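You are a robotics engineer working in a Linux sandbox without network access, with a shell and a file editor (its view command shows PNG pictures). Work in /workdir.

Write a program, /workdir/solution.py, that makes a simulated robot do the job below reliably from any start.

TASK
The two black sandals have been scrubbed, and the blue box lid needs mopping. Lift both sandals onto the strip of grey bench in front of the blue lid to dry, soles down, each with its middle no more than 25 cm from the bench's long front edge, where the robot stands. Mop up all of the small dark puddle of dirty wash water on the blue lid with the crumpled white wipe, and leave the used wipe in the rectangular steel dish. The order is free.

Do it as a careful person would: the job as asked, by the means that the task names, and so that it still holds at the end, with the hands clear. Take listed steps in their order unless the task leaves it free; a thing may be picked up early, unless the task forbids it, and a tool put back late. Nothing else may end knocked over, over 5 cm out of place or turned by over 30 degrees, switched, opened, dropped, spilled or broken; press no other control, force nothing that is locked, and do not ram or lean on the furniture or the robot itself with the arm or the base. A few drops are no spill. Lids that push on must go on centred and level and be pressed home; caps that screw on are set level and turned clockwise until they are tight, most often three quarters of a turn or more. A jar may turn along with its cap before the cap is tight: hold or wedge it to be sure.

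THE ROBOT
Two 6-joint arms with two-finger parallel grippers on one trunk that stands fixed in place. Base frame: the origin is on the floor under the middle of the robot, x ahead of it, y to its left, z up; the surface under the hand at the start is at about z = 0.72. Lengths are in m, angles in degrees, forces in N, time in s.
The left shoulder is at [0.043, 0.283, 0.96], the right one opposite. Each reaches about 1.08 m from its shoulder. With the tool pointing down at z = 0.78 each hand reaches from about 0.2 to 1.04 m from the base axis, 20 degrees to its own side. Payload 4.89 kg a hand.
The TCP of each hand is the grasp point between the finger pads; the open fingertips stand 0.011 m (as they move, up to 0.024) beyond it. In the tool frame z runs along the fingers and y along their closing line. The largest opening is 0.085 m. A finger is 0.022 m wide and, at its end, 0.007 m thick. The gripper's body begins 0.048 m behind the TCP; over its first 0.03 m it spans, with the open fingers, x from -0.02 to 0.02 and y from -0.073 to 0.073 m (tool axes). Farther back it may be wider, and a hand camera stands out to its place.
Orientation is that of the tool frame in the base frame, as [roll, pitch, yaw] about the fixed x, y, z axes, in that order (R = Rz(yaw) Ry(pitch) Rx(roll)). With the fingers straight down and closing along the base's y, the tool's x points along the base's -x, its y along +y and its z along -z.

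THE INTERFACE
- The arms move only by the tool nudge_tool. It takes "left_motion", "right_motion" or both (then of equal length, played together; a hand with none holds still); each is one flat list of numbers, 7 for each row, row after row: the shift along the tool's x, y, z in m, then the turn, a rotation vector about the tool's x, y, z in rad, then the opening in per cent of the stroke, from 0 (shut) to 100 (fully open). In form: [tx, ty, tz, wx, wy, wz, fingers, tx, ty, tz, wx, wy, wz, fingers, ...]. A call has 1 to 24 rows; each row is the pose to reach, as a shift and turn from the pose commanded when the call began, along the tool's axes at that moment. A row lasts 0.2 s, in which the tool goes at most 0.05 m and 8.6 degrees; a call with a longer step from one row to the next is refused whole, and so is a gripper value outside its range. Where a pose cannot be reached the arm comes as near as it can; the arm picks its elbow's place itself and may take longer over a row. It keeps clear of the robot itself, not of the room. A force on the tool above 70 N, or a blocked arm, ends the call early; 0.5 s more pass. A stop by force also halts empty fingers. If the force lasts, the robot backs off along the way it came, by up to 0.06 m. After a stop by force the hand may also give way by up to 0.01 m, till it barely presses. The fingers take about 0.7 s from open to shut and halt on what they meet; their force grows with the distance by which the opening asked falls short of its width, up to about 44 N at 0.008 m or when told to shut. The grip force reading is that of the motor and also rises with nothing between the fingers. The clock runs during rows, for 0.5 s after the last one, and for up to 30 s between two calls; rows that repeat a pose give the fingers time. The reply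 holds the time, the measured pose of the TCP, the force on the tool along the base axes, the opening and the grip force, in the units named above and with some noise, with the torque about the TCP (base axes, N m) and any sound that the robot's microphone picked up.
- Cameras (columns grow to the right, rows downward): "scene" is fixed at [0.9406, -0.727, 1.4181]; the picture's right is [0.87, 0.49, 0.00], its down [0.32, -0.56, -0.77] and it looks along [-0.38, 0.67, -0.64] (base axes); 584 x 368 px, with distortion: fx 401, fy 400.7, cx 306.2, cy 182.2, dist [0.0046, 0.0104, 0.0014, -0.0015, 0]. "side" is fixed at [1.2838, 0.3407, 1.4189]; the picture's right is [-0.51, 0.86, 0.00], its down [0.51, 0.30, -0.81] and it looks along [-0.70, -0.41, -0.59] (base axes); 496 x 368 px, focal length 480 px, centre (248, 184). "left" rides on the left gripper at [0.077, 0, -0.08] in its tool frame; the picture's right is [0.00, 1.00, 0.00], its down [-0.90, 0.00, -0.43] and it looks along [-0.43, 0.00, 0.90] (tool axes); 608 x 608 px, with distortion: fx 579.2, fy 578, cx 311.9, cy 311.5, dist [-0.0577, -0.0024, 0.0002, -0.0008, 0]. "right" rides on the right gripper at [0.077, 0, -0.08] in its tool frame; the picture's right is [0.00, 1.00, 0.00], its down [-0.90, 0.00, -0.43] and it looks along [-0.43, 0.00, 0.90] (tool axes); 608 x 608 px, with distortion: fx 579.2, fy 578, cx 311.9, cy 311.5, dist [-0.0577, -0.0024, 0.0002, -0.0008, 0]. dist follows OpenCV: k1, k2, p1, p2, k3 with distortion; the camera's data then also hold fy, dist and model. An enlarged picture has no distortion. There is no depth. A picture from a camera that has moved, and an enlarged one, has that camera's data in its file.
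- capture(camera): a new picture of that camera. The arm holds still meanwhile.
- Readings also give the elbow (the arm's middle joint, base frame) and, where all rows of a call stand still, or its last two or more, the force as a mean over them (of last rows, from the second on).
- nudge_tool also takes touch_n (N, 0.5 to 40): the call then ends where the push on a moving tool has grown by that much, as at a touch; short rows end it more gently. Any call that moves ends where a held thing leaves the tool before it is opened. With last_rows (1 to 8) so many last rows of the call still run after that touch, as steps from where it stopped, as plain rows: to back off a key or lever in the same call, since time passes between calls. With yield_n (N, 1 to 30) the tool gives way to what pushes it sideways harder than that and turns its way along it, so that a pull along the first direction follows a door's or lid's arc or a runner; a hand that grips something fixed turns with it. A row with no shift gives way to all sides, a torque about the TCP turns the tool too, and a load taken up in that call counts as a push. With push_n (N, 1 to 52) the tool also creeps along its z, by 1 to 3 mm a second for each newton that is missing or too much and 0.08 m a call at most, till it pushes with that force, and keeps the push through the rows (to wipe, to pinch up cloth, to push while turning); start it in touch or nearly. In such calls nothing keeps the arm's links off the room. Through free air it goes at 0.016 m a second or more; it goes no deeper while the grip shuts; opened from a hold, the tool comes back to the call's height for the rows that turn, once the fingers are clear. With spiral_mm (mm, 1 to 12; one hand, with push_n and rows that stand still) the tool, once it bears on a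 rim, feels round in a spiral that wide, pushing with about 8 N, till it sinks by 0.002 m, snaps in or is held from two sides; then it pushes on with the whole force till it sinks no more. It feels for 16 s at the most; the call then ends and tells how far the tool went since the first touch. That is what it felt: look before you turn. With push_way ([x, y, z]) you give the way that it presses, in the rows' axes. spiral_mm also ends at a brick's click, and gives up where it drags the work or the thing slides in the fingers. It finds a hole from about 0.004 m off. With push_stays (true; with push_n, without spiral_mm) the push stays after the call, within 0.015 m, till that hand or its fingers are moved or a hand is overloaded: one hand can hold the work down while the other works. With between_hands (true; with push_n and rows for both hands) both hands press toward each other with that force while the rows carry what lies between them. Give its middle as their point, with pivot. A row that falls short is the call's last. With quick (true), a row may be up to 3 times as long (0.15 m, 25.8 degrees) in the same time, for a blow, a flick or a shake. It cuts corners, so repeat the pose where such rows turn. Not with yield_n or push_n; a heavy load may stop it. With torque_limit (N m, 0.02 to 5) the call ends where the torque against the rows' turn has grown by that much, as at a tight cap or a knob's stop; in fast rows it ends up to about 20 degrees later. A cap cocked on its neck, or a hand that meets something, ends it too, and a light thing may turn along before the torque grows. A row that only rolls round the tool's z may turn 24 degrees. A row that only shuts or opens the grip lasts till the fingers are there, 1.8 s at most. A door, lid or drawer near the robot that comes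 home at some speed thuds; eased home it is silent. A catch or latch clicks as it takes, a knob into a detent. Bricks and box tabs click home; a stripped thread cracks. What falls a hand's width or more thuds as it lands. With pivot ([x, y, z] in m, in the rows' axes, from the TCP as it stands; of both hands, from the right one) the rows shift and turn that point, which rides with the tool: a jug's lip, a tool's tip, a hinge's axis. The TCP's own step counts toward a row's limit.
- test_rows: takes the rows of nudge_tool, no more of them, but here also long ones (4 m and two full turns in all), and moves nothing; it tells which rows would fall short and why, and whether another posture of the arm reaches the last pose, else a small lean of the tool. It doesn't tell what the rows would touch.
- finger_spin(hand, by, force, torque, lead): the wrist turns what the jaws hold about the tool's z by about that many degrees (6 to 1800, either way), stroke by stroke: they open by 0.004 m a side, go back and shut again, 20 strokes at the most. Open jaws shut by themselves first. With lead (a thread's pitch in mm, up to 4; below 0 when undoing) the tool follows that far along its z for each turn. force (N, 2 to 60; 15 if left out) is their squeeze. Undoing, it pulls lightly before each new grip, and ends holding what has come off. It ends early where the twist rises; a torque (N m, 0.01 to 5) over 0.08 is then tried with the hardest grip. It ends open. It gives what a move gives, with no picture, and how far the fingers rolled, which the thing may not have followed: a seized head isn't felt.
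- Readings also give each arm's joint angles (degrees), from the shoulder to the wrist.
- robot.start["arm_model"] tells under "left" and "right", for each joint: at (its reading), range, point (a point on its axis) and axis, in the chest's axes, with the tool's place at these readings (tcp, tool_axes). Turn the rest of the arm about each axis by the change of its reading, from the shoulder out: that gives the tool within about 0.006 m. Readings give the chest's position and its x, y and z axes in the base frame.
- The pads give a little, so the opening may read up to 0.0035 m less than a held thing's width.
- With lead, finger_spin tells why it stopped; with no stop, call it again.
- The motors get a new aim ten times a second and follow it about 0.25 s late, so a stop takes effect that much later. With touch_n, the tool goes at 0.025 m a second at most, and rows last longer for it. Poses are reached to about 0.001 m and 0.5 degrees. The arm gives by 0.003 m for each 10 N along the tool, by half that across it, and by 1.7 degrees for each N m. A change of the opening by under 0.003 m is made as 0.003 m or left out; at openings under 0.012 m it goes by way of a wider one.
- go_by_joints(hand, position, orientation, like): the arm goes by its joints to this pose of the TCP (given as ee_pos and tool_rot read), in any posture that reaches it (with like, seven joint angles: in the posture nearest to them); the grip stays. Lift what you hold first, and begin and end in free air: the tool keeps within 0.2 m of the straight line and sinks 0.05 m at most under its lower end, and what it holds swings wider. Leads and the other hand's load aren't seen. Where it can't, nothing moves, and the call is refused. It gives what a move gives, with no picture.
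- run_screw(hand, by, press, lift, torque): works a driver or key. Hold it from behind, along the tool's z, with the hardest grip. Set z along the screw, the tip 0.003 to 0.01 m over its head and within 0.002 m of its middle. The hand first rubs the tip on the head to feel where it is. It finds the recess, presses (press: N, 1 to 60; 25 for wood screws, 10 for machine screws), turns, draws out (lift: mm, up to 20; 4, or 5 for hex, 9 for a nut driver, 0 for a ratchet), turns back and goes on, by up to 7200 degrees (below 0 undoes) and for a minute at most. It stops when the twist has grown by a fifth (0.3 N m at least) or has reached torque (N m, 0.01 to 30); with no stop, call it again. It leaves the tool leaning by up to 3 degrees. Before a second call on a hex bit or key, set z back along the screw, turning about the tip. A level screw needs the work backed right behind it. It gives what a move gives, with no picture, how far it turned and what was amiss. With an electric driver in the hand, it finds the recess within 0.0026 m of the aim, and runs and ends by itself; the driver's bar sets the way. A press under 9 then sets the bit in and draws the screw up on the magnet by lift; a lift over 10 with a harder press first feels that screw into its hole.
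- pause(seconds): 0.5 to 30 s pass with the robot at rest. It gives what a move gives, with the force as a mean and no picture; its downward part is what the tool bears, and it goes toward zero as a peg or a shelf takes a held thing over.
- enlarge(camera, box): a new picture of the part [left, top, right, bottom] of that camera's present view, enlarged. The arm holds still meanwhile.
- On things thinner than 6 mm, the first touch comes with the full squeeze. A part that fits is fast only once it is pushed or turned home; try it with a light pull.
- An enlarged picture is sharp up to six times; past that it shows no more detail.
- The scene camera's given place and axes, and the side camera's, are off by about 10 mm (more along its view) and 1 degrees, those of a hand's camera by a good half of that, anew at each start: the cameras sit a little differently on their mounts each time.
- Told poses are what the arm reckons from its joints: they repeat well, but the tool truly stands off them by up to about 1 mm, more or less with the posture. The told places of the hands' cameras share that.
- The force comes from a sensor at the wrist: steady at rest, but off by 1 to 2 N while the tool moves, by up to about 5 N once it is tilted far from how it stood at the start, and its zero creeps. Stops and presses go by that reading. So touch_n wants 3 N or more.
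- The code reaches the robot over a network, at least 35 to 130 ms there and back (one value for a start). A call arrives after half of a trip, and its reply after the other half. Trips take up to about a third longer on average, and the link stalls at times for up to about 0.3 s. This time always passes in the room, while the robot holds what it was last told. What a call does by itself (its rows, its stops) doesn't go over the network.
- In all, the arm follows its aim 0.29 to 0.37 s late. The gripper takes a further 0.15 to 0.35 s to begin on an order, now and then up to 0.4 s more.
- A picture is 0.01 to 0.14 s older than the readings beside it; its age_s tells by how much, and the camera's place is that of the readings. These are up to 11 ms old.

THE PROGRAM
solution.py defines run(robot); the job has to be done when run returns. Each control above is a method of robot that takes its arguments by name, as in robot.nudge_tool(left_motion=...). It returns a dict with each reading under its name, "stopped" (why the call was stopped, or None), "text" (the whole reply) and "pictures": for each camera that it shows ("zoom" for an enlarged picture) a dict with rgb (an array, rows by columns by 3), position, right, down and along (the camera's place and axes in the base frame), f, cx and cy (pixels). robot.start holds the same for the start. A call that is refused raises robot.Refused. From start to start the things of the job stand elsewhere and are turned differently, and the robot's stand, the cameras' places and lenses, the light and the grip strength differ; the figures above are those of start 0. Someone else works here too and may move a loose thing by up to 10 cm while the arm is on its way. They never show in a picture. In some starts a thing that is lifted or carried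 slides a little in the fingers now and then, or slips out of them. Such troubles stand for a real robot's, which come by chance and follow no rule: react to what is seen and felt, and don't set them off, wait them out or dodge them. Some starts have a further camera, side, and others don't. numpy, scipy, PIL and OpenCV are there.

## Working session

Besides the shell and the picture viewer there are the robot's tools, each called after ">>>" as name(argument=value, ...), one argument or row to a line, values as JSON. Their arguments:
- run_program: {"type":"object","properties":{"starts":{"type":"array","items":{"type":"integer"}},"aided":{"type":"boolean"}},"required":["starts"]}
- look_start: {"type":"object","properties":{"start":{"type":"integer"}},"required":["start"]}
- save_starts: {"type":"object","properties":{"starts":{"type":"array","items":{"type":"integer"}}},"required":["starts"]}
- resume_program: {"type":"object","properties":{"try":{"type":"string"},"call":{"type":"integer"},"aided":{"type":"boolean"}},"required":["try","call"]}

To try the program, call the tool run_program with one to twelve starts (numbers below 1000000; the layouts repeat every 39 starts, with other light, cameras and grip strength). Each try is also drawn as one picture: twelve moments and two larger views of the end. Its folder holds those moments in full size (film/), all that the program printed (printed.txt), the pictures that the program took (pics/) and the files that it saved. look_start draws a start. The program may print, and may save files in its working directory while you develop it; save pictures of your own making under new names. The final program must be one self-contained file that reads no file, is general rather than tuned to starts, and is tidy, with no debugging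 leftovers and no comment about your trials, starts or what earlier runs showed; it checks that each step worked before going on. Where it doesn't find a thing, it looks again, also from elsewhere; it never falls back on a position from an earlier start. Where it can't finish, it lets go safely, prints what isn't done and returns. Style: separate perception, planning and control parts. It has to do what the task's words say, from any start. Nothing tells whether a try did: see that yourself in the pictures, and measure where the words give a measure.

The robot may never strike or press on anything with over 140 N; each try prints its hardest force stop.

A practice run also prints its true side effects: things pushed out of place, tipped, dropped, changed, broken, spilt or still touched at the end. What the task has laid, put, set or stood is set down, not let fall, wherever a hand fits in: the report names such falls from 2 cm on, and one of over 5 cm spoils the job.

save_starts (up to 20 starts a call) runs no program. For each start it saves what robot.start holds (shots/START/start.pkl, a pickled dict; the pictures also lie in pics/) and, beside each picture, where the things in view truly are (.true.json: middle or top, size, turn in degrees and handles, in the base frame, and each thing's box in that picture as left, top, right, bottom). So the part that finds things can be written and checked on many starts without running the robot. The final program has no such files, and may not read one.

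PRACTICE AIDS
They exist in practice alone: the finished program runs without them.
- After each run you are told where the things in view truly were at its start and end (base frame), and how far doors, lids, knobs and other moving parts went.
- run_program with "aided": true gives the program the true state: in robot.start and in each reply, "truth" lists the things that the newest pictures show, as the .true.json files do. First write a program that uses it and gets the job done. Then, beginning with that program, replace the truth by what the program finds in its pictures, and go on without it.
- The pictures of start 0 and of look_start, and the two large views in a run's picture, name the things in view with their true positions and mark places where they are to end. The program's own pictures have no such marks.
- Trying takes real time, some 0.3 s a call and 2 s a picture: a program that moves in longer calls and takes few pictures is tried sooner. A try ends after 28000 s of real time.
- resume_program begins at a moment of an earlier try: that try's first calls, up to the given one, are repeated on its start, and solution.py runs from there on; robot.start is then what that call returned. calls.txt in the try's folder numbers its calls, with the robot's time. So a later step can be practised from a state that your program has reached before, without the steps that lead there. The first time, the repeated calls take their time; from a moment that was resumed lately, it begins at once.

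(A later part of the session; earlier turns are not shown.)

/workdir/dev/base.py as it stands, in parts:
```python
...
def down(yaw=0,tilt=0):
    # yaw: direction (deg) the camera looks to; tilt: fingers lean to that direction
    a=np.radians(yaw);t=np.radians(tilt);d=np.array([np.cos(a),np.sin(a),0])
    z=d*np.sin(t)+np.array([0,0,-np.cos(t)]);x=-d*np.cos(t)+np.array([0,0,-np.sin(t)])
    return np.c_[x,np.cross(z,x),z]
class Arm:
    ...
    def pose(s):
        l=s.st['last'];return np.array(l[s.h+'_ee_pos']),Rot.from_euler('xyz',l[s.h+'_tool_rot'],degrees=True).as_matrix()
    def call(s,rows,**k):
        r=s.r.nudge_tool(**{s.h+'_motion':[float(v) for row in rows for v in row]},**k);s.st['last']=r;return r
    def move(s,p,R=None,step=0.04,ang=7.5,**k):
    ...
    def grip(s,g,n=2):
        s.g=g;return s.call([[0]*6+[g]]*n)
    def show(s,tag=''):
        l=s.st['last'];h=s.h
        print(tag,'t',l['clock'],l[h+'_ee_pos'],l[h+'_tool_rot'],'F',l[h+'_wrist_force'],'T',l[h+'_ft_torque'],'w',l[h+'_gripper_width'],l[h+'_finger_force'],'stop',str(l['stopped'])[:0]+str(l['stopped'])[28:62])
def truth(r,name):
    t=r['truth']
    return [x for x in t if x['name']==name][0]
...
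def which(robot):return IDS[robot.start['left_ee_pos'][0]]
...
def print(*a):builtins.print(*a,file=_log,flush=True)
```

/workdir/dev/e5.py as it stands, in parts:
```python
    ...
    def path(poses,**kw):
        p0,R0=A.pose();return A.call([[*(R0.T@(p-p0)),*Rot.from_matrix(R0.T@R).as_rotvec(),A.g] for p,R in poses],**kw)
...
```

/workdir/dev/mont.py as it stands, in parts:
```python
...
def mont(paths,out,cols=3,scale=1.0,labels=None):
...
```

```bash
cd /workdir; cat > dev/e6.py <<'E'
def run(robot):
    st={'last':robot.start};k=which(robot)
    name='black right sandal';hand='left'
    A=Arm(robot,hand,st);B=Arm(robot,'right',st);Z=np.array([0,0,1.])
    def T():return truth(st['last'],name)
    def F():return np.array(st['last'][hand+'_wrist_force'])
    def W():return '%.4f/%d'%(st['last'][hand+'_gripper_width'],st['last'][hand+'_finger_force'])
    def frm(t):return np.array([*t['centre'][:2],.72]),Rot.from_euler('z',t['yaw'],degrees=True).as_matrix()
    def RR(Y,pitch):return Y@Rot.from_euler('y',-pitch,degrees=True).as_matrix()@np.diag([1.,-1,-1])
    # carry to the strip, heel toward -y
    c,Y=frm(T());R=RR(Y,10);p=c+Y@[-0.056,-0.001,0.008]-0.011*R[:,2]
    A.move(p+Z*.09,R);c,Y=frm(T());R=RR(Y,10);p=c+Y@[-0.056,-0.001,0.008]-0.011*R[:,2]
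    A.move(p+Z*.09,R);A.move(p,R,step=.01);A.grip(0,5);print(T(),W());A.move(p+Z*.02,R)
    c=np.array([.45,.15,.72]);Y=Rot.from_euler('z',90,degrees=True).as_matrix();R=RR(Y,10);p=c+Y@[-0.056,-0.001,0.008]-0.011*R[:,2]
    A.move(p+Z*.02,R,step=.02,ang=4);A.move(p+Z*.003,R);A.grip(100,4);A.move(p+Z*.1,R,step=.02)
    if k==0:
        RB=down(90,35)@np.diag([-1.,-1,1]);RB=down(90,40)
        B.move([.45,-.15,.95],RB);B.move([.45,-.06,.83],RB);B.show('B')
        def shot(tag):
            robot.capture(camera='right');t=T();print(tag,t['centre'],t['yaw'],t['tilt'],t['size'],W(),F())
        for gx,gy,h in[(-0.04,0.004,0.033),(-0.035,0,0.033)]:
            c,Y=frm(T());R=RR(Y,0);p=c+Y@[gx,gy-0.001,h]-0.011*R[:,2]
            A.move(p+Z*.04,R);A.move(p,R,step=.008);shot('down');A.grip(0,5);A.move(p+Z*.03,R,step=.01);shot('lift')
            A.move(p+Z*.002,R,step=.01);A.grip(100,4);shot('open')
            A.move(p+Y@[-0.025,0,-0.027],R,step=.005);A.move(p+Y@[-0.04,0,-0.027],R,step=.005);A.move(p+Y@[-0.04,0,0.07],R,step=.02)
    else:
        A.grip(0,4)
        for gx,gys in[(-0.07,[0]),(0.11,[0]),(-0.053,[0]),(-0.048,[0]),(-0.025,[0,.02,.03,.04,.046,.05,.053]),(0.01,[0,.03,.04,.046,.05,.055]),(0.06,[0,.03,.045,.055])]:
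            s='x %.3f:'%gx
            for gy in gys:
                c,Y=frm(T());R=RR(Y,0);p=c+Y@[gx,gy,0]+Z*0.024
                A.move(p+Z*.092,R);A.move(p+Z*0.002,R,step=.02,touch_n=3)
                s+=' y%.3f z%.4f'%(gy,A.pose()[0][2]-0.744);A.move(p+Z*.092,R)
            print(s)
        p=np.array([.35,.3,.744]);A.move(p+Z*.1,R);A.move(p+Z*.02,R);A.move(p-Z*.02,R,step=.02,touch_n=3);print('table',A.pose()[0][2]-.744);A.move(p+Z*.1,R)
E
cat dev/base.py dev/e6.py > solution.py
```

```text
(no output)
```

>>> run_program(
  starts=[0,9],
  aided=true,
)

```text
start 0: the program ran to its end; ended at 58 s after 35 calls; force stops 1, the hardest at 70 N; side effects: none; picture: runs/008_start0/film.png
truly, at the start (base frame, m): black right sandal middle [0.716, 0.209, 0.76], turned 136.0 degrees; bench front top [0.378, 0.12, 0.72], turned -90.0 degrees; black left sandal middle [0.901, -0.095, 0.76], turned 173.0 degrees; white wipe middle [0.759, -0.385, 0.731], its own corners [[0.755, -0.305, 0.727], [0.687, -0.45, 0.722], [0.801, -0.483, 0.72], [0.78, -0.311, 0.725]], 61% lying open; steel dish for used swabs middle [0.364, -0.24, 0.729], turned 131.0 degrees; steel pump dish middle [0.93, 0.192, 0.815], slid to -0.0 (shut 0.0, open 0.006); steel pump collar middle [0.93, 0.192, 0.768], turned -81.0 degrees; pale blue toothbrush middle [0.72, 0.4, 0.727], turned 0.0 degrees; cotton swab middle [0.868, 0.339, 0.747], turned -74.0 degrees; cotton swab middle [0.867, 0.334, 0.741], turned -66.0 degrees; cotton swab middle [0.865, 0.345, 0.743], turned -99.0 degrees; cotton swab middle [0.87, 0.344, 0.743], turned -99.0 degrees; cotton swab middle [0.871, 0.336, 0.741], turned -66.0 degrees; cotton swab middle [0.871, 0.33, 0.735], turned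 -51.0 degrees; cotton swab middle [0.876, 0.347, 0.746], turned -99.0 degrees; cotton swab middle [0.875, 0.34, 0.741], turned -66.0 degrees
truly, at the end (base frame, m): black right sandal middle [0.446, 0.118, 0.76], turned 91.0 degrees; bench front top [0.378, 0.12, 0.72], turned -90.0 degrees; black left sandal middle [0.901, -0.095, 0.76], turned 173.0 degrees; white wipe middle [0.759, -0.385, 0.731], its own corners [[0.755, -0.305, 0.727], [0.687, -0.45, 0.722], [0.801, -0.483, 0.72], [0.78, -0.311, 0.725]], 61% lying open; steel dish for used swabs middle [0.364, -0.24, 0.729], turned 131.0 degrees
truly, parts that move: steel pump dish slides from 0 (shut) to 6 (open) mm: -0 at the start, -0 to -0 on the way, -0 at the end

start 9: the program ran to its end; ended at 124 s after 77 calls; force stops 5, the hardest at 70 N; side effects: none; picture: runs/008_start9/film.png
truly, at the start (base frame, m): black right sandal middle [0.716, 0.209, 0.76], turned 136.0 degrees; bench front top [0.378, 0.12, 0.72], turned -90.0 degrees; black left sandal middle [0.96, -0.142, 0.76], turned -43.0 degrees; white wipe middle [0.759, -0.385, 0.731], its own corners [[0.755, -0.305, 0.727], [0.687, -0.45, 0.722], [0.801, -0.483, 0.72], [0.78, -0.311, 0.725]], 61% lying open; steel dish for used swabs middle [0.504, -0.277, 0.729], turned 48.0 degrees; pale blue toothbrush middle [0.72, 0.4, 0.727], turned 0.0 degrees
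truly, at the end (base frame, m): black right sandal middle [0.45, 0.159, 0.76], turned 91.0 degrees; bench front top [0.378, 0.12, 0.72], turned -90.0 degrees; black left sandal middle [0.96, -0.142, 0.76], turned -43.0 degrees; white wipe middle [0.759, -0.385, 0.731], its own corners [[0.755, -0.305, 0.727], [0.687, -0.45, 0.722], [0.801, -0.483, 0.72], [0.78, -0.311, 0.725]], 61% lying open; steel dish for used swabs middle [0.504, -0.277, 0.729], turned 48.0 degrees; yellow hand brush middle [0.44, 0.5, 0.732], turned -90.0 degrees; yellow tape roll middle [0.38, 0.65, 0.735], turned -90.0 degrees; pale blue toothbrush middle [0.72, 0.4, 0.727], turned 0.0 degrees; white pail lid middle [0.475, 0.535, 0.487], turned -90.0 degrees
truly, parts that move: steel pump dish slides from 0 (shut) to 6 (open) mm: -0 at the start, -0 to -0 on the way, -0 at the end
```

```bash
cd /workdir; for d in $(ls -d runs/* | tail -2); do echo $d; cat $d/log.txt | sed 's/  */ /g'; done; python3 - <<'E'
import cv2,numpy as np,sys,glob
sys.path.insert(0,'dev');from mont import mont
ims=[]
for f in sorted(glob.glob('runs/008_start0/pics/*right.png'))[1:]:
    im=cv2.imread(f)[::-1,::-1][60:560,80:530]
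    ims.append((np.clip(im/170.,0,1)**0.7*255).astype(np.uint8))
mont(ims,'view/a.png',3)
E
```

```text
runs/008_start0
{'name': 'black right sandal', 'centre': [0.744, 0.136, 0.76], 'size': [0.27, 0.108, 0.079], 'yaw': 136.0, 'tilt': 0, 'foot_top_z': [0.72, 0.799]} 0.0648/40
B t 25.9 [0.4495, -0.0595, 0.8298] [179.5, 40.0, -90.1] F [-0.8, -0.2, -1.2] T [0.09, -0.07, -0.08] w 0.0852 0.2 stop 
down [0.446, 0.123, 0.76] 92.0 0 [0.27, 0.108, 0.079] 0.0857/0 [-0.5 0.2 6.3]
lift [0.452, 0.125, 0.784] 93.0 1 [0.27, 0.108, 0.079] 0.0656/36 [ 0.3 0.7 -1.8]
open [0.448, 0.125, 0.76] 91.0 0 [0.27, 0.108, 0.079] 0.0857/1 [0.9 0. 0.2]
down [0.446, 0.119, 0.76] 90.0 0 [0.27, 0.108, 0.079] 0.0857/2 [-3. 1.6 21.6]
lift [0.444, 0.122, 0.782] 91.0 0 [0.27, 0.108, 0.079] 0.0656/36 [ 0.3 -0.3 -1.6]
open [0.444, 0.121, 0.76] 90.0 0 [0.27, 0.108, 0.079] 0.0857/1 [-0.7 0. -0.5]
runs/008_start9
{'name': 'black right sandal', 'centre': [0.714, 0.211, 0.76], 'size': [0.27, 0.108, 0.079], 'yaw': 136.0, 'tilt': 0, 'foot_top_z': [0.72, 0.799]} 0.0580/34
x -0.070: y0.000 z0.0202
x 0.110: y0.000 z0.0202
x -0.053: y0.000 z0.0197
x -0.048: y0.000 z0.0276
x -0.025: y0.000 z0.0780 y0.020 z0.0759 y0.030 z0.0716 y0.040 z0.0641 y0.046 z0.0560 y0.050 z0.0499 y0.053 z0.0467
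x 0.010: y0.000 z0.0722 y0.030 z0.0668 y0.040 z0.0611 y0.046 z0.0554 y0.050 z0.0512 y0.055 z0.0420
x 0.060: y0.000 z0.0582 y0.030 z0.0555 y0.045 z0.0491 y0.055 z0.0381
table 0.0
```

View /workdir/view/a.png

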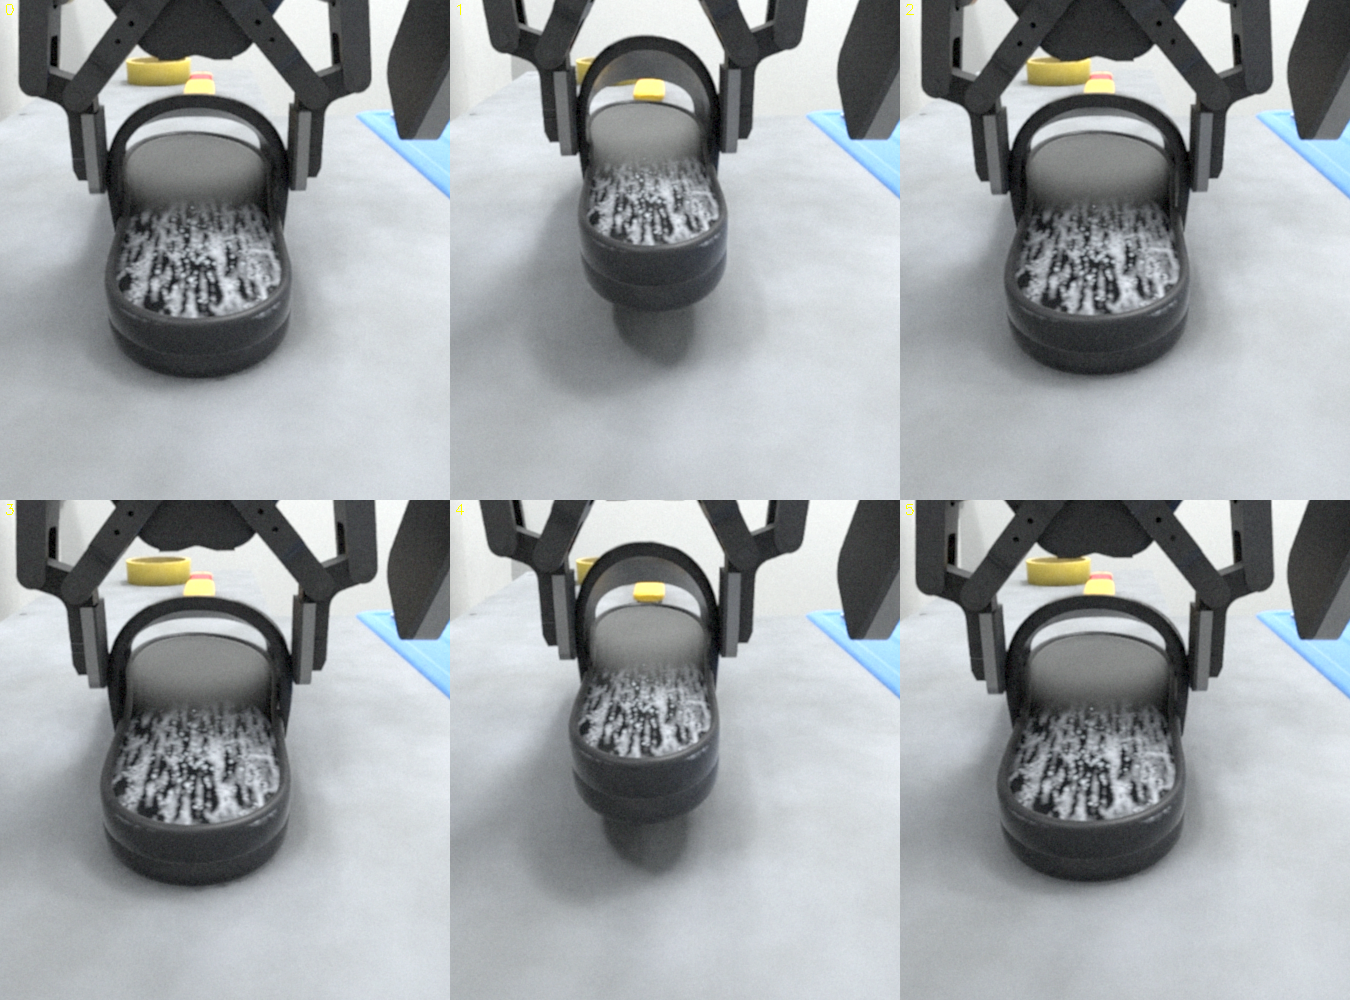

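```bash
cd /workdir && ls -la . dev runs shots | head -120 && cat dev/base.py && cat dev/reach.py && cat dev/mont.py
```

```text
.:
total 40
drwxr-xr-x  8 agent agent 4096 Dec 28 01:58 .
drwxr-xr-x 22 root  root  4096 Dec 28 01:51 ..
drwxr-xr-x  2 agent agent 4096 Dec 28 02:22 dev
drwxr-xr-x  2 agent agent 4096 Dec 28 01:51 pics
drwxr-xr-x 16 agent agent 4096 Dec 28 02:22 runs
drwxr-xr-x 28 agent agent 4096 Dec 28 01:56 shots
-rw-r--r--  1 agent agent 4702 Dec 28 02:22 solution.py
drwxr-xr-x  3 agent agent 4096 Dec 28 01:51 start0
drwxr-xr-x  2 agent agent 4096 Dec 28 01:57 view

dev:
total 48
drwxr-xr-x 2 agent agent 4096 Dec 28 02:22 .
drwxr-xr-x 8 agent agent 4096 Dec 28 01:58 ..
-rw-r--r-- 1 agent agent 2235 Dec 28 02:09 base.py
-rw-r--r-- 1 agent agent  832 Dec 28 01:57 e1.py
-rw-r--r-- 1 agent agent  969 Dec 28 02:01 e2.py
-rw-r--r-- 1 agent agent 2090 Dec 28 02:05 e3.py
-rw-r--r-- 1 agent agent 1679 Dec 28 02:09 e4.py
-rw-r--r-- 1 agent agent 2572 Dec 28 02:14 e5.py
-rw-r--r-- 1 agent agent 2467 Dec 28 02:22 e6.py
-rw-r--r-- 1 agent agent 3314 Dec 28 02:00 fitshape.py
-rw-r--r-- 1 agent agent  873 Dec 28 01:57 mont.py
-rw-r--r-- 1 agent agent 1749 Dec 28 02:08 reach.py

runs:
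total 64
drwxr-xr-x 16 agent agent 4096 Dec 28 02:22 .
drwxr-xr-x  8 agent agent 4096 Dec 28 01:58 ..
drwxr-xr-x  4 agent agent 4096 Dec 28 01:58 003_start0
drwxr-xr-x  4 agent agent 4096 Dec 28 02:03 004_start0
drwxr-xr-x  4 agent agent 4096 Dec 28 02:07 005_start0
drwxr-xr-x  4 agent agent 4096 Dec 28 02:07 005_start12
drwxr-xr-x  4 agent agent 4096 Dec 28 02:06 005_start13
drwxr-xr-x  4 agent agent 4096 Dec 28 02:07 005_start9
drwxr-xr-x  4 agent agent 4096 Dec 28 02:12 006_start2
drwxr-xr-x  4 agent agent 4096 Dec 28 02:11 006_start3
drwxr-xr-x  4 agent agent 4096 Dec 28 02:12 006_start8
drwxr-xr-x  4 agent agent 4096 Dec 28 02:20 007_start0
drwxr-xr-x  4 agent agent 4096 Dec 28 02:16 007_start3
drwxr-xr-x  4 agent agent 4096 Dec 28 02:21 007_start8
drwxr-xr-x  4 agent agent 4096 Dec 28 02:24 008_start0
drwxr-xr-x  4 agent agent 4096 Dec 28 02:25 008_start9

shots:
total 112
drwxr-xr-x 28 agent agent 4096 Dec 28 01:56 .
drwxr-xr-x  8 agent agent 4096 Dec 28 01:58 ..
drwxr-xr-x  3 agent agent 4096 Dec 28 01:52 0
drwxr-xr-x  3 agent agent 4096 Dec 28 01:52 1
drwxr-xr-x  3 agent agent 4096 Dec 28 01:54 10
drwxr-xr-x  3 agent agent 4096 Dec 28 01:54 11
drwxr-xr-x  3 agent agent 4096 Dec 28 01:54 12
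drwxr-xr-x  3 agent agent 4096 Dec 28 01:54 13
drwxr-xr-x  3 agent agent 4096 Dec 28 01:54 14
drwxr-xr-x  3 agent agent 4096 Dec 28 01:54 15
drwxr-xr-x  3 agent agent 4096 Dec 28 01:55 16
drwxr-xr-x  3 agent agent 4096 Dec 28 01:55 17
drwxr-xr-x  3 agent agent 4096 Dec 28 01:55 18
drwxr-xr-x  3 agent agent 4096 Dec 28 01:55 19
drwxr-xr-x  3 agent agent 4096 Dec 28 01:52 2
drwxr-xr-x  3 agent agent 4096 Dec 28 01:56 20
drwxr-xr-x  3 agent agent 4096 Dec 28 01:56 21
drwxr-xr-x  3 agent agent 4096 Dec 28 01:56 22
drwxr-xr-x  3 agent agent 4096 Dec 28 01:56 23
drwxr-xr-x  3 agent agent 4096 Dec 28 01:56 24
drwxr-xr-x  3 agent agent 4096 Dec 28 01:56 25
drwxr-xr-x  3 agent agent 4096 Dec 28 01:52 3
drwxr-xr-x  3 agent agent 4096 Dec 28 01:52 4
drwxr-xr-x  3 agent agent 4096 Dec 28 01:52 5
drwxr-xr-x  3 agent agent 4096 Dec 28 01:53 6
drwxr-xr-x  3 agent agent 4096 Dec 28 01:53 7
drwxr-xr-x  3 agent agent 4096 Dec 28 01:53 8
drwxr-xr-x  3 agent agent 4096 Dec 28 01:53 9
import numpy as np, cv2, pickle
from scipy.spatial.transform import Rotation as Rot
np.set_printoptions(precision=4,suppress=True)
def frame(z,x_hint):
    z=np.array(z,float);z/=np.linalg.norm(z);x=np.array(x_hint,float);x-=z*(x@z);x/=np.linalg.norm(x)
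    return np.c_[x,np.cross(z,x),z]
def down(yaw=0,tilt=0):
    # yaw: direction (deg) the camera looks to; tilt: fingers lean to that direction
    a=np.radians(yaw);t=np.radians(tilt);d=np.array([np.cos(a),np.sin(a),0])
    z=d*np.sin(t)+np.array([0,0,-np.cos(t)]);x=-d*np.cos(t)+np.array([0,0,-np.sin(t)])
    return np.c_[x,np.cross(z,x),z]
class Arm:
    def __init__(s,robot,hand,st):
        s.r=robot;s.h=hand;s.st=st;s.g=100.
    def pose(s):
        l=s.st['last'];return np.array(l[s.h+'_ee_pos']),Rot.from_euler('xyz',l[s.h+'_tool_rot'],degrees=True).as_matrix()
    def call(s,rows,**k):
        r=s.r.nudge_tool(**{s.h+'_motion':[float(v) for row in rows for v in row]},**k);s.st['last']=r;return r
    def move(s,p,R=None,step=0.04,ang=7.5,**k):
        for _ in range(6):
            p0,R0=s.pose()
            if R is None:R=R0
            d=R0.T@(np.array(p)-p0);w=Rot.from_matrix(R0.T@R).as_rotvec()
            n=max(1,int(np.ceil(max(np.linalg.norm(d)/step,np.degrees(np.linalg.norm(w))/ang))))
            r=s.call([[*(d*i/n),*(w*i/n),s.g] for i in range(1,min(n,24)+1)],**k)
            if n<=24 or r['stopped']:break
        return r
    def grip(s,g,n=2):
        s.g=g;return s.call([[0]*6+[g]]*n)
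    def show(s,tag=''):
        l=s.st['last'];h=s.h
        print(tag,'t',l['clock'],l[h+'_ee_pos'],l[h+'_tool_rot'],'F',l[h+'_wrist_force'],'T',l[h+'_ft_torque'],'w',l[h+'_gripper_width'],l[h+'_finger_force'],'stop',str(l['stopped'])[:0]+str(l['stopped'])[28:62])
def truth(r,name):
    t=r['truth']
    return [x for x in t if x['name']==name][0]
IDS={0.6527:0,0.5563:1,0.5536:2,0.636:3,0.6966:4,0.5334:5,0.6396:6,0.5167:7,0.5896:8,0.54:9,0.5941:10,0.5922:11,0.5244:12,0.5326:13,0.5943:14,0.5844:15,0.5622:16,0.5854:17,0.4996:18,0.5597:19,0.6094:20,0.6385:21,0.6824:22,0.6825:23,0.6141:24,0.7112:25}
def which(robot):return IDS[robot.start['left_ee_pos'][0]]
import builtins
_log=open('log.txt','w')
def print(*a):builtins.print(*a,file=_log,flush=True)
import numpy as np,pickle,json,glob,sys
from scipy.spatial.transform import Rotation as Rot
s=pickle.load(open('shots/0/start.pkl','rb'))
def elbow(hand,p,R):
    # distance shoulder->wrist1 in the arm plane
    sg=1 if hand=='left' else -1
    W=p-0.242*R[:,2];b=np.array([0.06,0.42*sg,0.96]);d=W-b;r=np.hypot(*d[:2])
    a=np.arctan2(d[1],d[0])+sg*np.arcsin(0.127/r);f=np.array([np.cos(a),np.sin(a),0]);n=np.array([-f[1],f[0],0])
    ax=np.cross(R[:,2],n);ax/=np.linalg.norm(ax)
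    J=d-0.1*ax;D=np.hypot(J@f,J[2]);c=(D*D-.425**2-.392**2)/(2*.425*.392)
    return np.degrees(np.arccos(np.clip(c,-1,1)))
def things(i):
    T={}
    for f in glob.glob(f'shots/{i}/pics/*.true.json'):
        for t in json.load(open(f))['things']: T[t['name']]=t
    return T
if __name__=='__main__':
  print(elbow('left',np.array(s['left_ee_pos']),np.diag([-1.,1,-1])),elbow('right',np.array(s['right_ee_pos']),np.diag([-1.,1,-1])))
  for i in range(26):
    t=things(i)['black left sandal'];Y=Rot.from_euler('z',t['yaw'],degrees=True).as_matrix();c=np.array([*t['centre'][:2],.72])
    tip=c+Y@[-0.035,0,0.044];out=[]
    for mode in('pitch','any'):
        best=None
        for h in('left','right'):
            for pitch in range(-60,61,2):
                for roll in ([0] if mode=='pitch' else range(-30,31,2)):
                    R=Y@Rot.from_euler('x',roll,degrees=True).as_matrix()@Rot.from_euler('y',-pitch,degrees=True).as_matrix()@np.diag([1.,-1,-1])
                    cost=np.hypot(pitch,2*roll)
                    if best and cost>=best[0]:continue
                    if elbow(h,tip-0.011*R[:,2],R)>15 and elbow(h,tip-0.011*R[:,2]+[0,0,.05],R)>10:best=(round(cost),h,pitch,roll)
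        out.append(best)
    print(i,t['centre'][:2],t['yaw'],out)
import sys, cv2, numpy as np, os
def mont(paths,out,cols=3,scale=1.0,labels=None):
    ims=[]
    for i,p in enumerate(paths):
        im=cv2.imread(p) if isinstance(p,str) else p
        if im is None: continue
        if scale!=1: im=cv2.resize(im,None,fx=scale,fy=scale,interpolation=cv2.INTER_AREA if scale<1 else cv2.INTER_CUBIC)
        im=im.copy()
        cv2.putText(im,str(labels[i]) if labels else (p[-28:] if isinstance(p,str) else str(i)),(4,14),0,0.5,(0,255,255),1)
        ims.append(im)
    h=max(i.shape[0] for i in ims); w=max(i.shape[1] for i in ims)
    rows=(len(ims)+cols-1)//cols
    M=np.zeros((rows*h,cols*w,3),np.uint8)
    for k,im in enumerate(ims):
        M[k//cols*h:k//cols*h+im.shape[0],k%cols*w:k%cols*w+im.shape[1]]=im
    cv2.imwrite(out,M)
if __name__=='__main__':
    mont(sys.argv[4:],sys.argv[1],int(sys.argv[2]),float(sys.argv[3]))
```

View /workdir/start0/pics/000_scene.png

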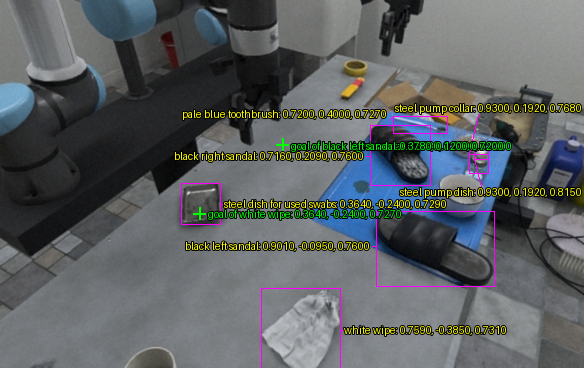

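```bash
cd /workdir && python3 dev/mont.py view/a.png 2 1 shots/0/pics/000_left.png shots/0/pics/000_right.png shots/3/pics/000_left.png shots/3/pics/000_right.png; cat shots/0/pics/000_right.true.json | head -80; cat dev/e6.py
```

```text
{"time_s": 0.0, "things": [{"name": "black right sandal", "centre": [0.716, 0.209, 0.76], "size": [0.27, 0.108, 0.079], "yaw": 136.0, "tilt": 0, "foot_top_z": [0.72, 0.799]}, {"name": "bench front", "top": [0.378, 0.12, 0.72], "size": [1.28, 0.26], "yaw": -90.0}, {"name": "black left sandal", "centre": [0.901, -0.095, 0.76], "size": [0.27, 0.108, 0.079], "yaw": 173.0, "tilt": 0, "foot_top_z": [0.72, 0.799], "box": [409, 415, 563, 631]}, {"name": "white wipe", "centre": [0.759, -0.385, 0.731], "corners": [[0.791, -0.33, 0.724], [0.755, -0.305, 0.727], [0.687, -0.45, 0.722], [0.801, -0.483, 0.72]], "top_z": 0.75, "own_corners": [[0.755, -0.305, 0.727], [0.687, -0.45, 0.722], [0.801, -0.483, 0.72], [0.78, -0.311, 0.725]], "lies_open": 0.61, "box": [21, 328, 232, 469]}, {"name": "steel dish for used swabs", "centre": [0.364, -0.24, 0.729], "size": [0.13, 0.09, 0.018], "yaw": 131.0, "tilt": 0, "foot_top_z": [0.72, 0.738]}, {"name": "steel pump dish", "centre": [0.93, 0.192, 0.815], "handles": [[0.93, 0.192, 0.819]], "moves": "slides", "axis": [0.0, 0.0, -1.0], "now": -0.0, "shut_open": [0.0, 0.006]}, {"name": "steel pump collar", "centre": [0.93, 0.192, 0.768], "size": [0.043, 0.043, 0.072], "yaw": -81.0, "tilt": 0, "foot_top_z": [0.732, 0.804]}, {"name": "pale blue toothbrush", "centre": [0.72, 0.4, 0.727], "size": [0.177, 0.012, 0.015], "yaw": 0.0, "tilt": 0, "foot_top_z": [0.72, 0.735]}, {"name": "cotton swab", "centre": [0.868, 0.339, 0.747], "size": [0.073, 0.005, 0.005], "yaw": -74.0, "tilt": 101, "foot_top_z": [0.74, 0.754]}, {"name":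 "cotton swab", "centre": [0.867, 0.334, 0.741], "size": [0.073, 0.005, 0.005], "yaw": -66.0, "tilt": 4, "foot_top_z": [0.737, 0.744]}, {"name": "cotton swab", "centre": [0.865, 0.345, 0.743], "size": [0.073, 0.005, 0.005], "yaw": -99.0, "tilt": 7, "foot_top_z": [0.739, 0.747]}, {"name": "cotton swab", "centre": [0.87, 0.344, 0.743], "size": [0.073, 0.005, 0.005], "yaw": -99.0, "tilt": 6, "foot_top_z": [0.74, 0.747]}, {"name": "cotton swab", "centre": [0.871, 0.336, 0.741], "size": [0.073, 0.005, 0.005], "yaw": -66.0, "tilt": 3, "foot_top_z": [0.736, 0.745]}, {"name": "cotton swab", "centre": [0.871, 0.33, 0.735], "size": [0.073, 0.005, 0.005], "yaw": -51.0, "tilt": 3, "foot_top_z": [0.731, 0.739]}, {"name": "cotton swab", "centre": [0.876, 0.347, 0.746], "size": [0.073, 0.005, 0.005], "yaw": -99.0, "tilt": 3, "foot_top_z": [0.742, 0.75]}, {"name": "cotton swab", "centre": [0.875, 0.34, 0.741], "size": [0.073, 0.005, 0.005], "yaw": -66.0, "tilt": 4, "foot_top_z": [0.736, 0.745]}]}def run(robot):
    st={'last':robot.start};k=which(robot)
    name='black right sandal';hand='left'
    A=Arm(robot,hand,st);B=Arm(robot,'right',st);Z=np.array([0,0,1.])
    def T():return truth(st['last'],name)
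    def F():return np.array(st['last'][hand+'_wrist_force'])
    def W():return '%.4f/%d'%(st['last'][hand+'_gripper_width'],st['last'][hand+'_finger_force'])
    def frm(t):return np.array([*t['centre'][:2],.72]),Rot.from_euler('z',t['yaw'],degrees=True).as_matrix()
    def RR(Y,pitch):return Y@Rot.from_euler('y',-pitch,degrees=True).as_matrix()@np.diag([1.,-1,-1])
    # carry to the strip, heel toward -y
    c,Y=frm(T());R=RR(Y,10);p=c+Y@[-0.056,-0.001,0.008]-0.011*R[:,2]
    A.move(p+Z*.09,R);c,Y=frm(T());R=RR(Y,10);p=c+Y@[-0.056,-0.001,0.008]-0.011*R[:,2]
    A.move(p+Z*.09,R);A.move(p,R,step=.01);A.grip(0,5);print(T(),W());A.move(p+Z*.02,R)
    c=np.array([.45,.15,.72]);Y=Rot.from_euler('z',90,degrees=True).as_matrix();R=RR(Y,10);p=c+Y@[-0.056,-0.001,0.008]-0.011*R[:,2]
    A.move(p+Z*.02,R,step=.02,ang=4);A.move(p+Z*.003,R);A.grip(100,4);A.move(p+Z*.1,R,step=.02)
    if k==0:
        RB=down(90,35)@np.diag([-1.,-1,1]);RB=down(90,40)
        B.move([.45,-.15,.95],RB);B.move([.45,-.06,.83],RB);B.show('B')
        def shot(tag):
            robot.capture(camera='right');t=T();print(tag,t['centre'],t['yaw'],t['tilt'],t['size'],W(),F())
        for gx,gy,h in[(-0.04,0.004,0.033),(-0.035,0,0.033)]:
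            c,Y=frm(T());R=RR(Y,0);p=c+Y@[gx,gy-0.001,h]-0.011*R[:,2]
            A.move(p+Z*.04,R);A.move(p,R,step=.008);shot('down');A.grip(0,5);A.move(p+Z*.03,R,step=.01);shot('lift')
            A.move(p+Z*.002,R,step=.01);A.grip(100,4);shot('open')
            A.move(p+Y@[-0.025,0,-0.027],R,step=.005);A.move(p+Y@[-0.04,0,-0.027],R,step=.005);A.move(p+Y@[-0.04,0,0.07],R,step=.02)
    else:
        A.grip(0,4)
        for gx,gys in[(-0.07,[0]),(0.11,[0]),(-0.053,[0]),(-0.048,[0]),(-0.025,[0,.02,.03,.04,.046,.05,.053]),(0.01,[0,.03,.04,.046,.05,.055]),(0.06,[0,.03,.045,.055])]:
            s='x %.3f:'%gx
            for gy in gys:
                c,Y=frm(T());R=RR(Y,0);p=c+Y@[gx,gy,0]+Z*0.024
                A.move(p+Z*.092,R);A.move(p+Z*0.002,R,step=.02,touch_n=3)
                s+=' y%.3f z%.4f'%(gy,A.pose()[0][2]-0.744);A.move(p+Z*.092,R)
            print(s)
        p=np.array([.35,.3,.744]);A.move(p+Z*.1,R);A.move(p+Z*.02,R);A.move(p-Z*.02,R,step=.02,touch_n=3);print('table',A.pose()[0][2]-.744);A.move(p+Z*.1,R)
```

View /workdir/view/a.png

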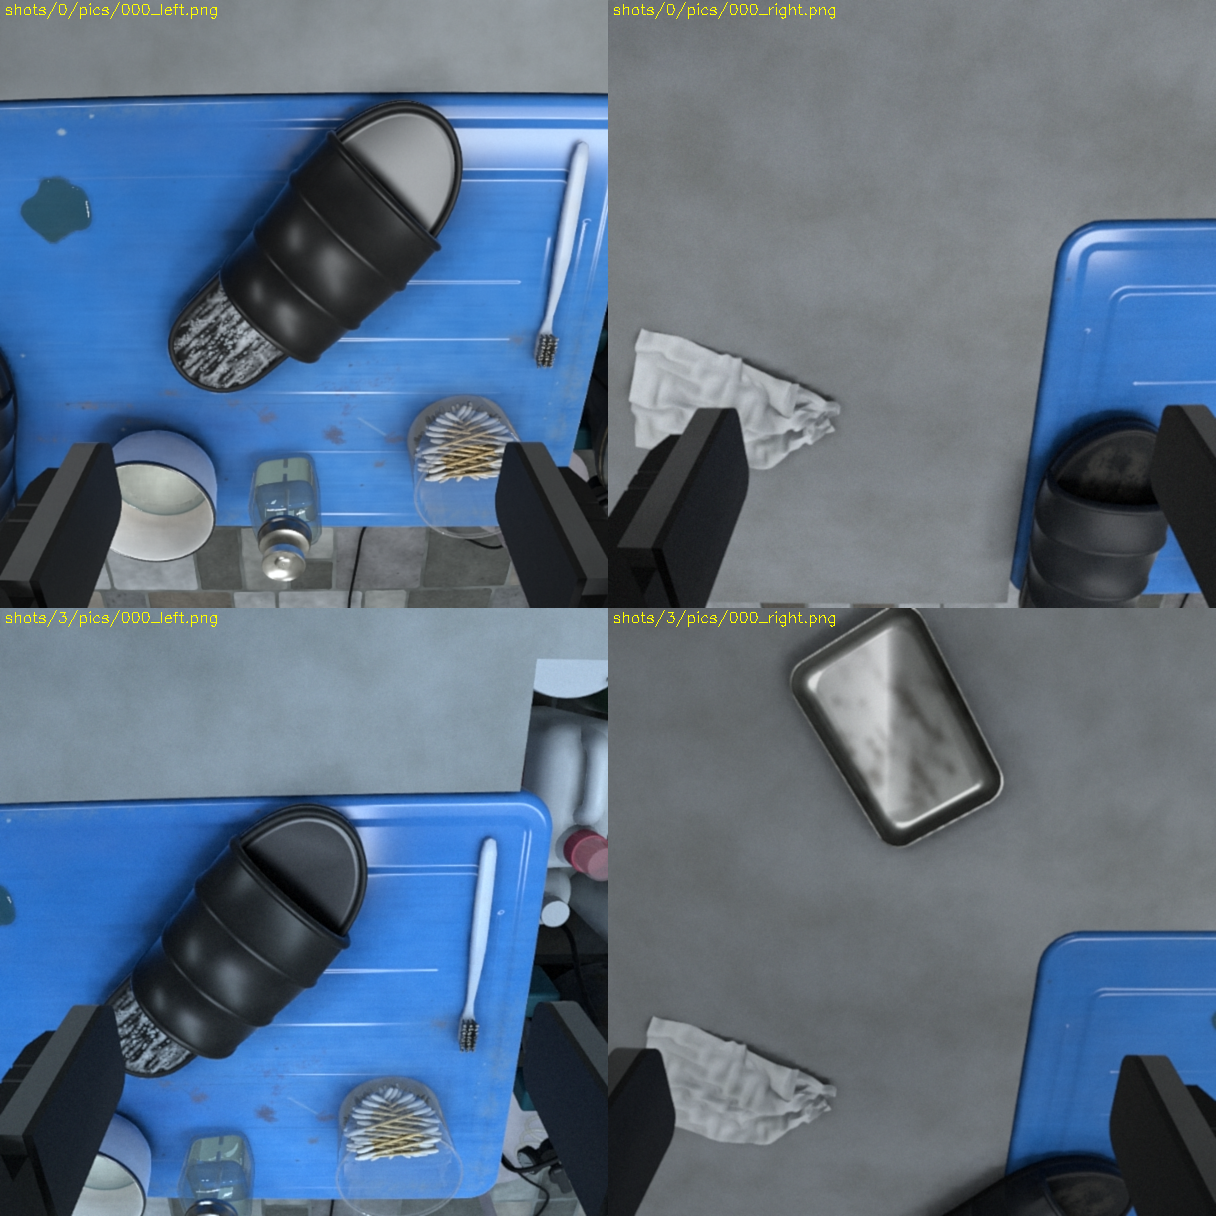

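```bash
cd /workdir && cat > dev/e7.py <<'EOF'
def ray(pic,uv):
    K=np.array([[pic['f'],0,pic['cx']],[0,pic.get('fy',pic['f']),pic['cy']],[0,0,1.]])
    n=cv2.undistortPoints(np.array(uv,float).reshape(-1,1,2),K,np.array(pic.get('dist',[0]*5),float)).reshape(-1,2)
    return n[:,:1]*np.array(pic['right'])+n[:,1:]*np.array(pic['down'])+np.array(pic['along'])
def onplane(pic,uv,z=.72):
    d=ray(pic,uv);o=np.array(pic['position']);return o+d*((z-o[2])/d[:,2:])
def run(robot):
    st={'last':robot.start};k=which(robot)
    A=Arm(robot,'right',st);B=Arm(robot,'left',st);Z=np.array([0,0,1.])
    def T():
        t=truth(st['last'],'white wipe');return {a:t[a] for a in t if a not in('box','name','own_corners')}
    P=onplane(robot.start['pictures']['left'],[[57,208]])[0];print('puddle',P)
    w=np.array(T()['centre']);print(T())
    B.move([.62,.2,.95],down(-90,20))
    R=down(90,0)
    A.grip(70,2)
    A.move([w[0],w[1],.80],R);robot.capture(camera='right')
    A.move([w[0],w[1],.745],R);A.show('above')
    A.move([w[0],w[1],.725],R,step=.005,touch_n=4);A.show('touch');robot.capture(camera='right')
    st['last']=robot.nudge_tool(right_motion=[v for g in(60,50,40,30,20,10,0,0,0,0) for v in [0]*6+[g]],push_n=5);A.g=0;A.show('shut');robot.capture(camera='right')
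    p=A.pose()[0];A.move(p+Z*.12,R,step=.02);A.show('up');print(T());robot.capture(camera='right');robot.capture(camera='scene')
    A.move(P+Z*.14,R);A.show('over');print(T());robot.capture(camera='left')
    A.move(P+Z*.045,R,step=.02);A.show('low');print(T());robot.capture(camera='left')
    A.move(P+Z*.02,R,step=.005,touch_n=4);A.show('touch');print(T());robot.capture(camera='left');p=A.pose()[0]
    A.move(P+Z*.14,R,step=.02);robot.capture(camera='left')
    A.move(p+Z*.002,R,step=.02)
    rows=[[.02*min(1,i/4)*np.cos(i*np.pi/6),.02*min(1,i/4)*np.sin(i*np.pi/6),0,0,0,0,0] for i in range(1,25)]
    A.call(rows,push_n=6);A.show('rub');print(T());robot.capture(camera='left')
    A.move(P+Z*.14,R,step=.02);robot.capture(camera='left');print(T())
    d=truth(st['last'],'steel dish for used swabs');D=np.array(d['centre'])
    A.move([D[0],D[1],.86],R);robot.capture(camera='left');robot.capture(camera='scene');print(T())
    A.move([D[0],D[1],.765],R,step=.01);A.show('dish');print(T());robot.capture(camera='scene')
    A.grip(60,4);A.move([D[0],D[1],.95],R,step=.02);robot.capture(camera='right');print(T(),truth(st['last'],'steel dish for used swabs'))
EOF
cat dev/base.py dev/e7.py > solution.py
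```

```text
(no output)
```

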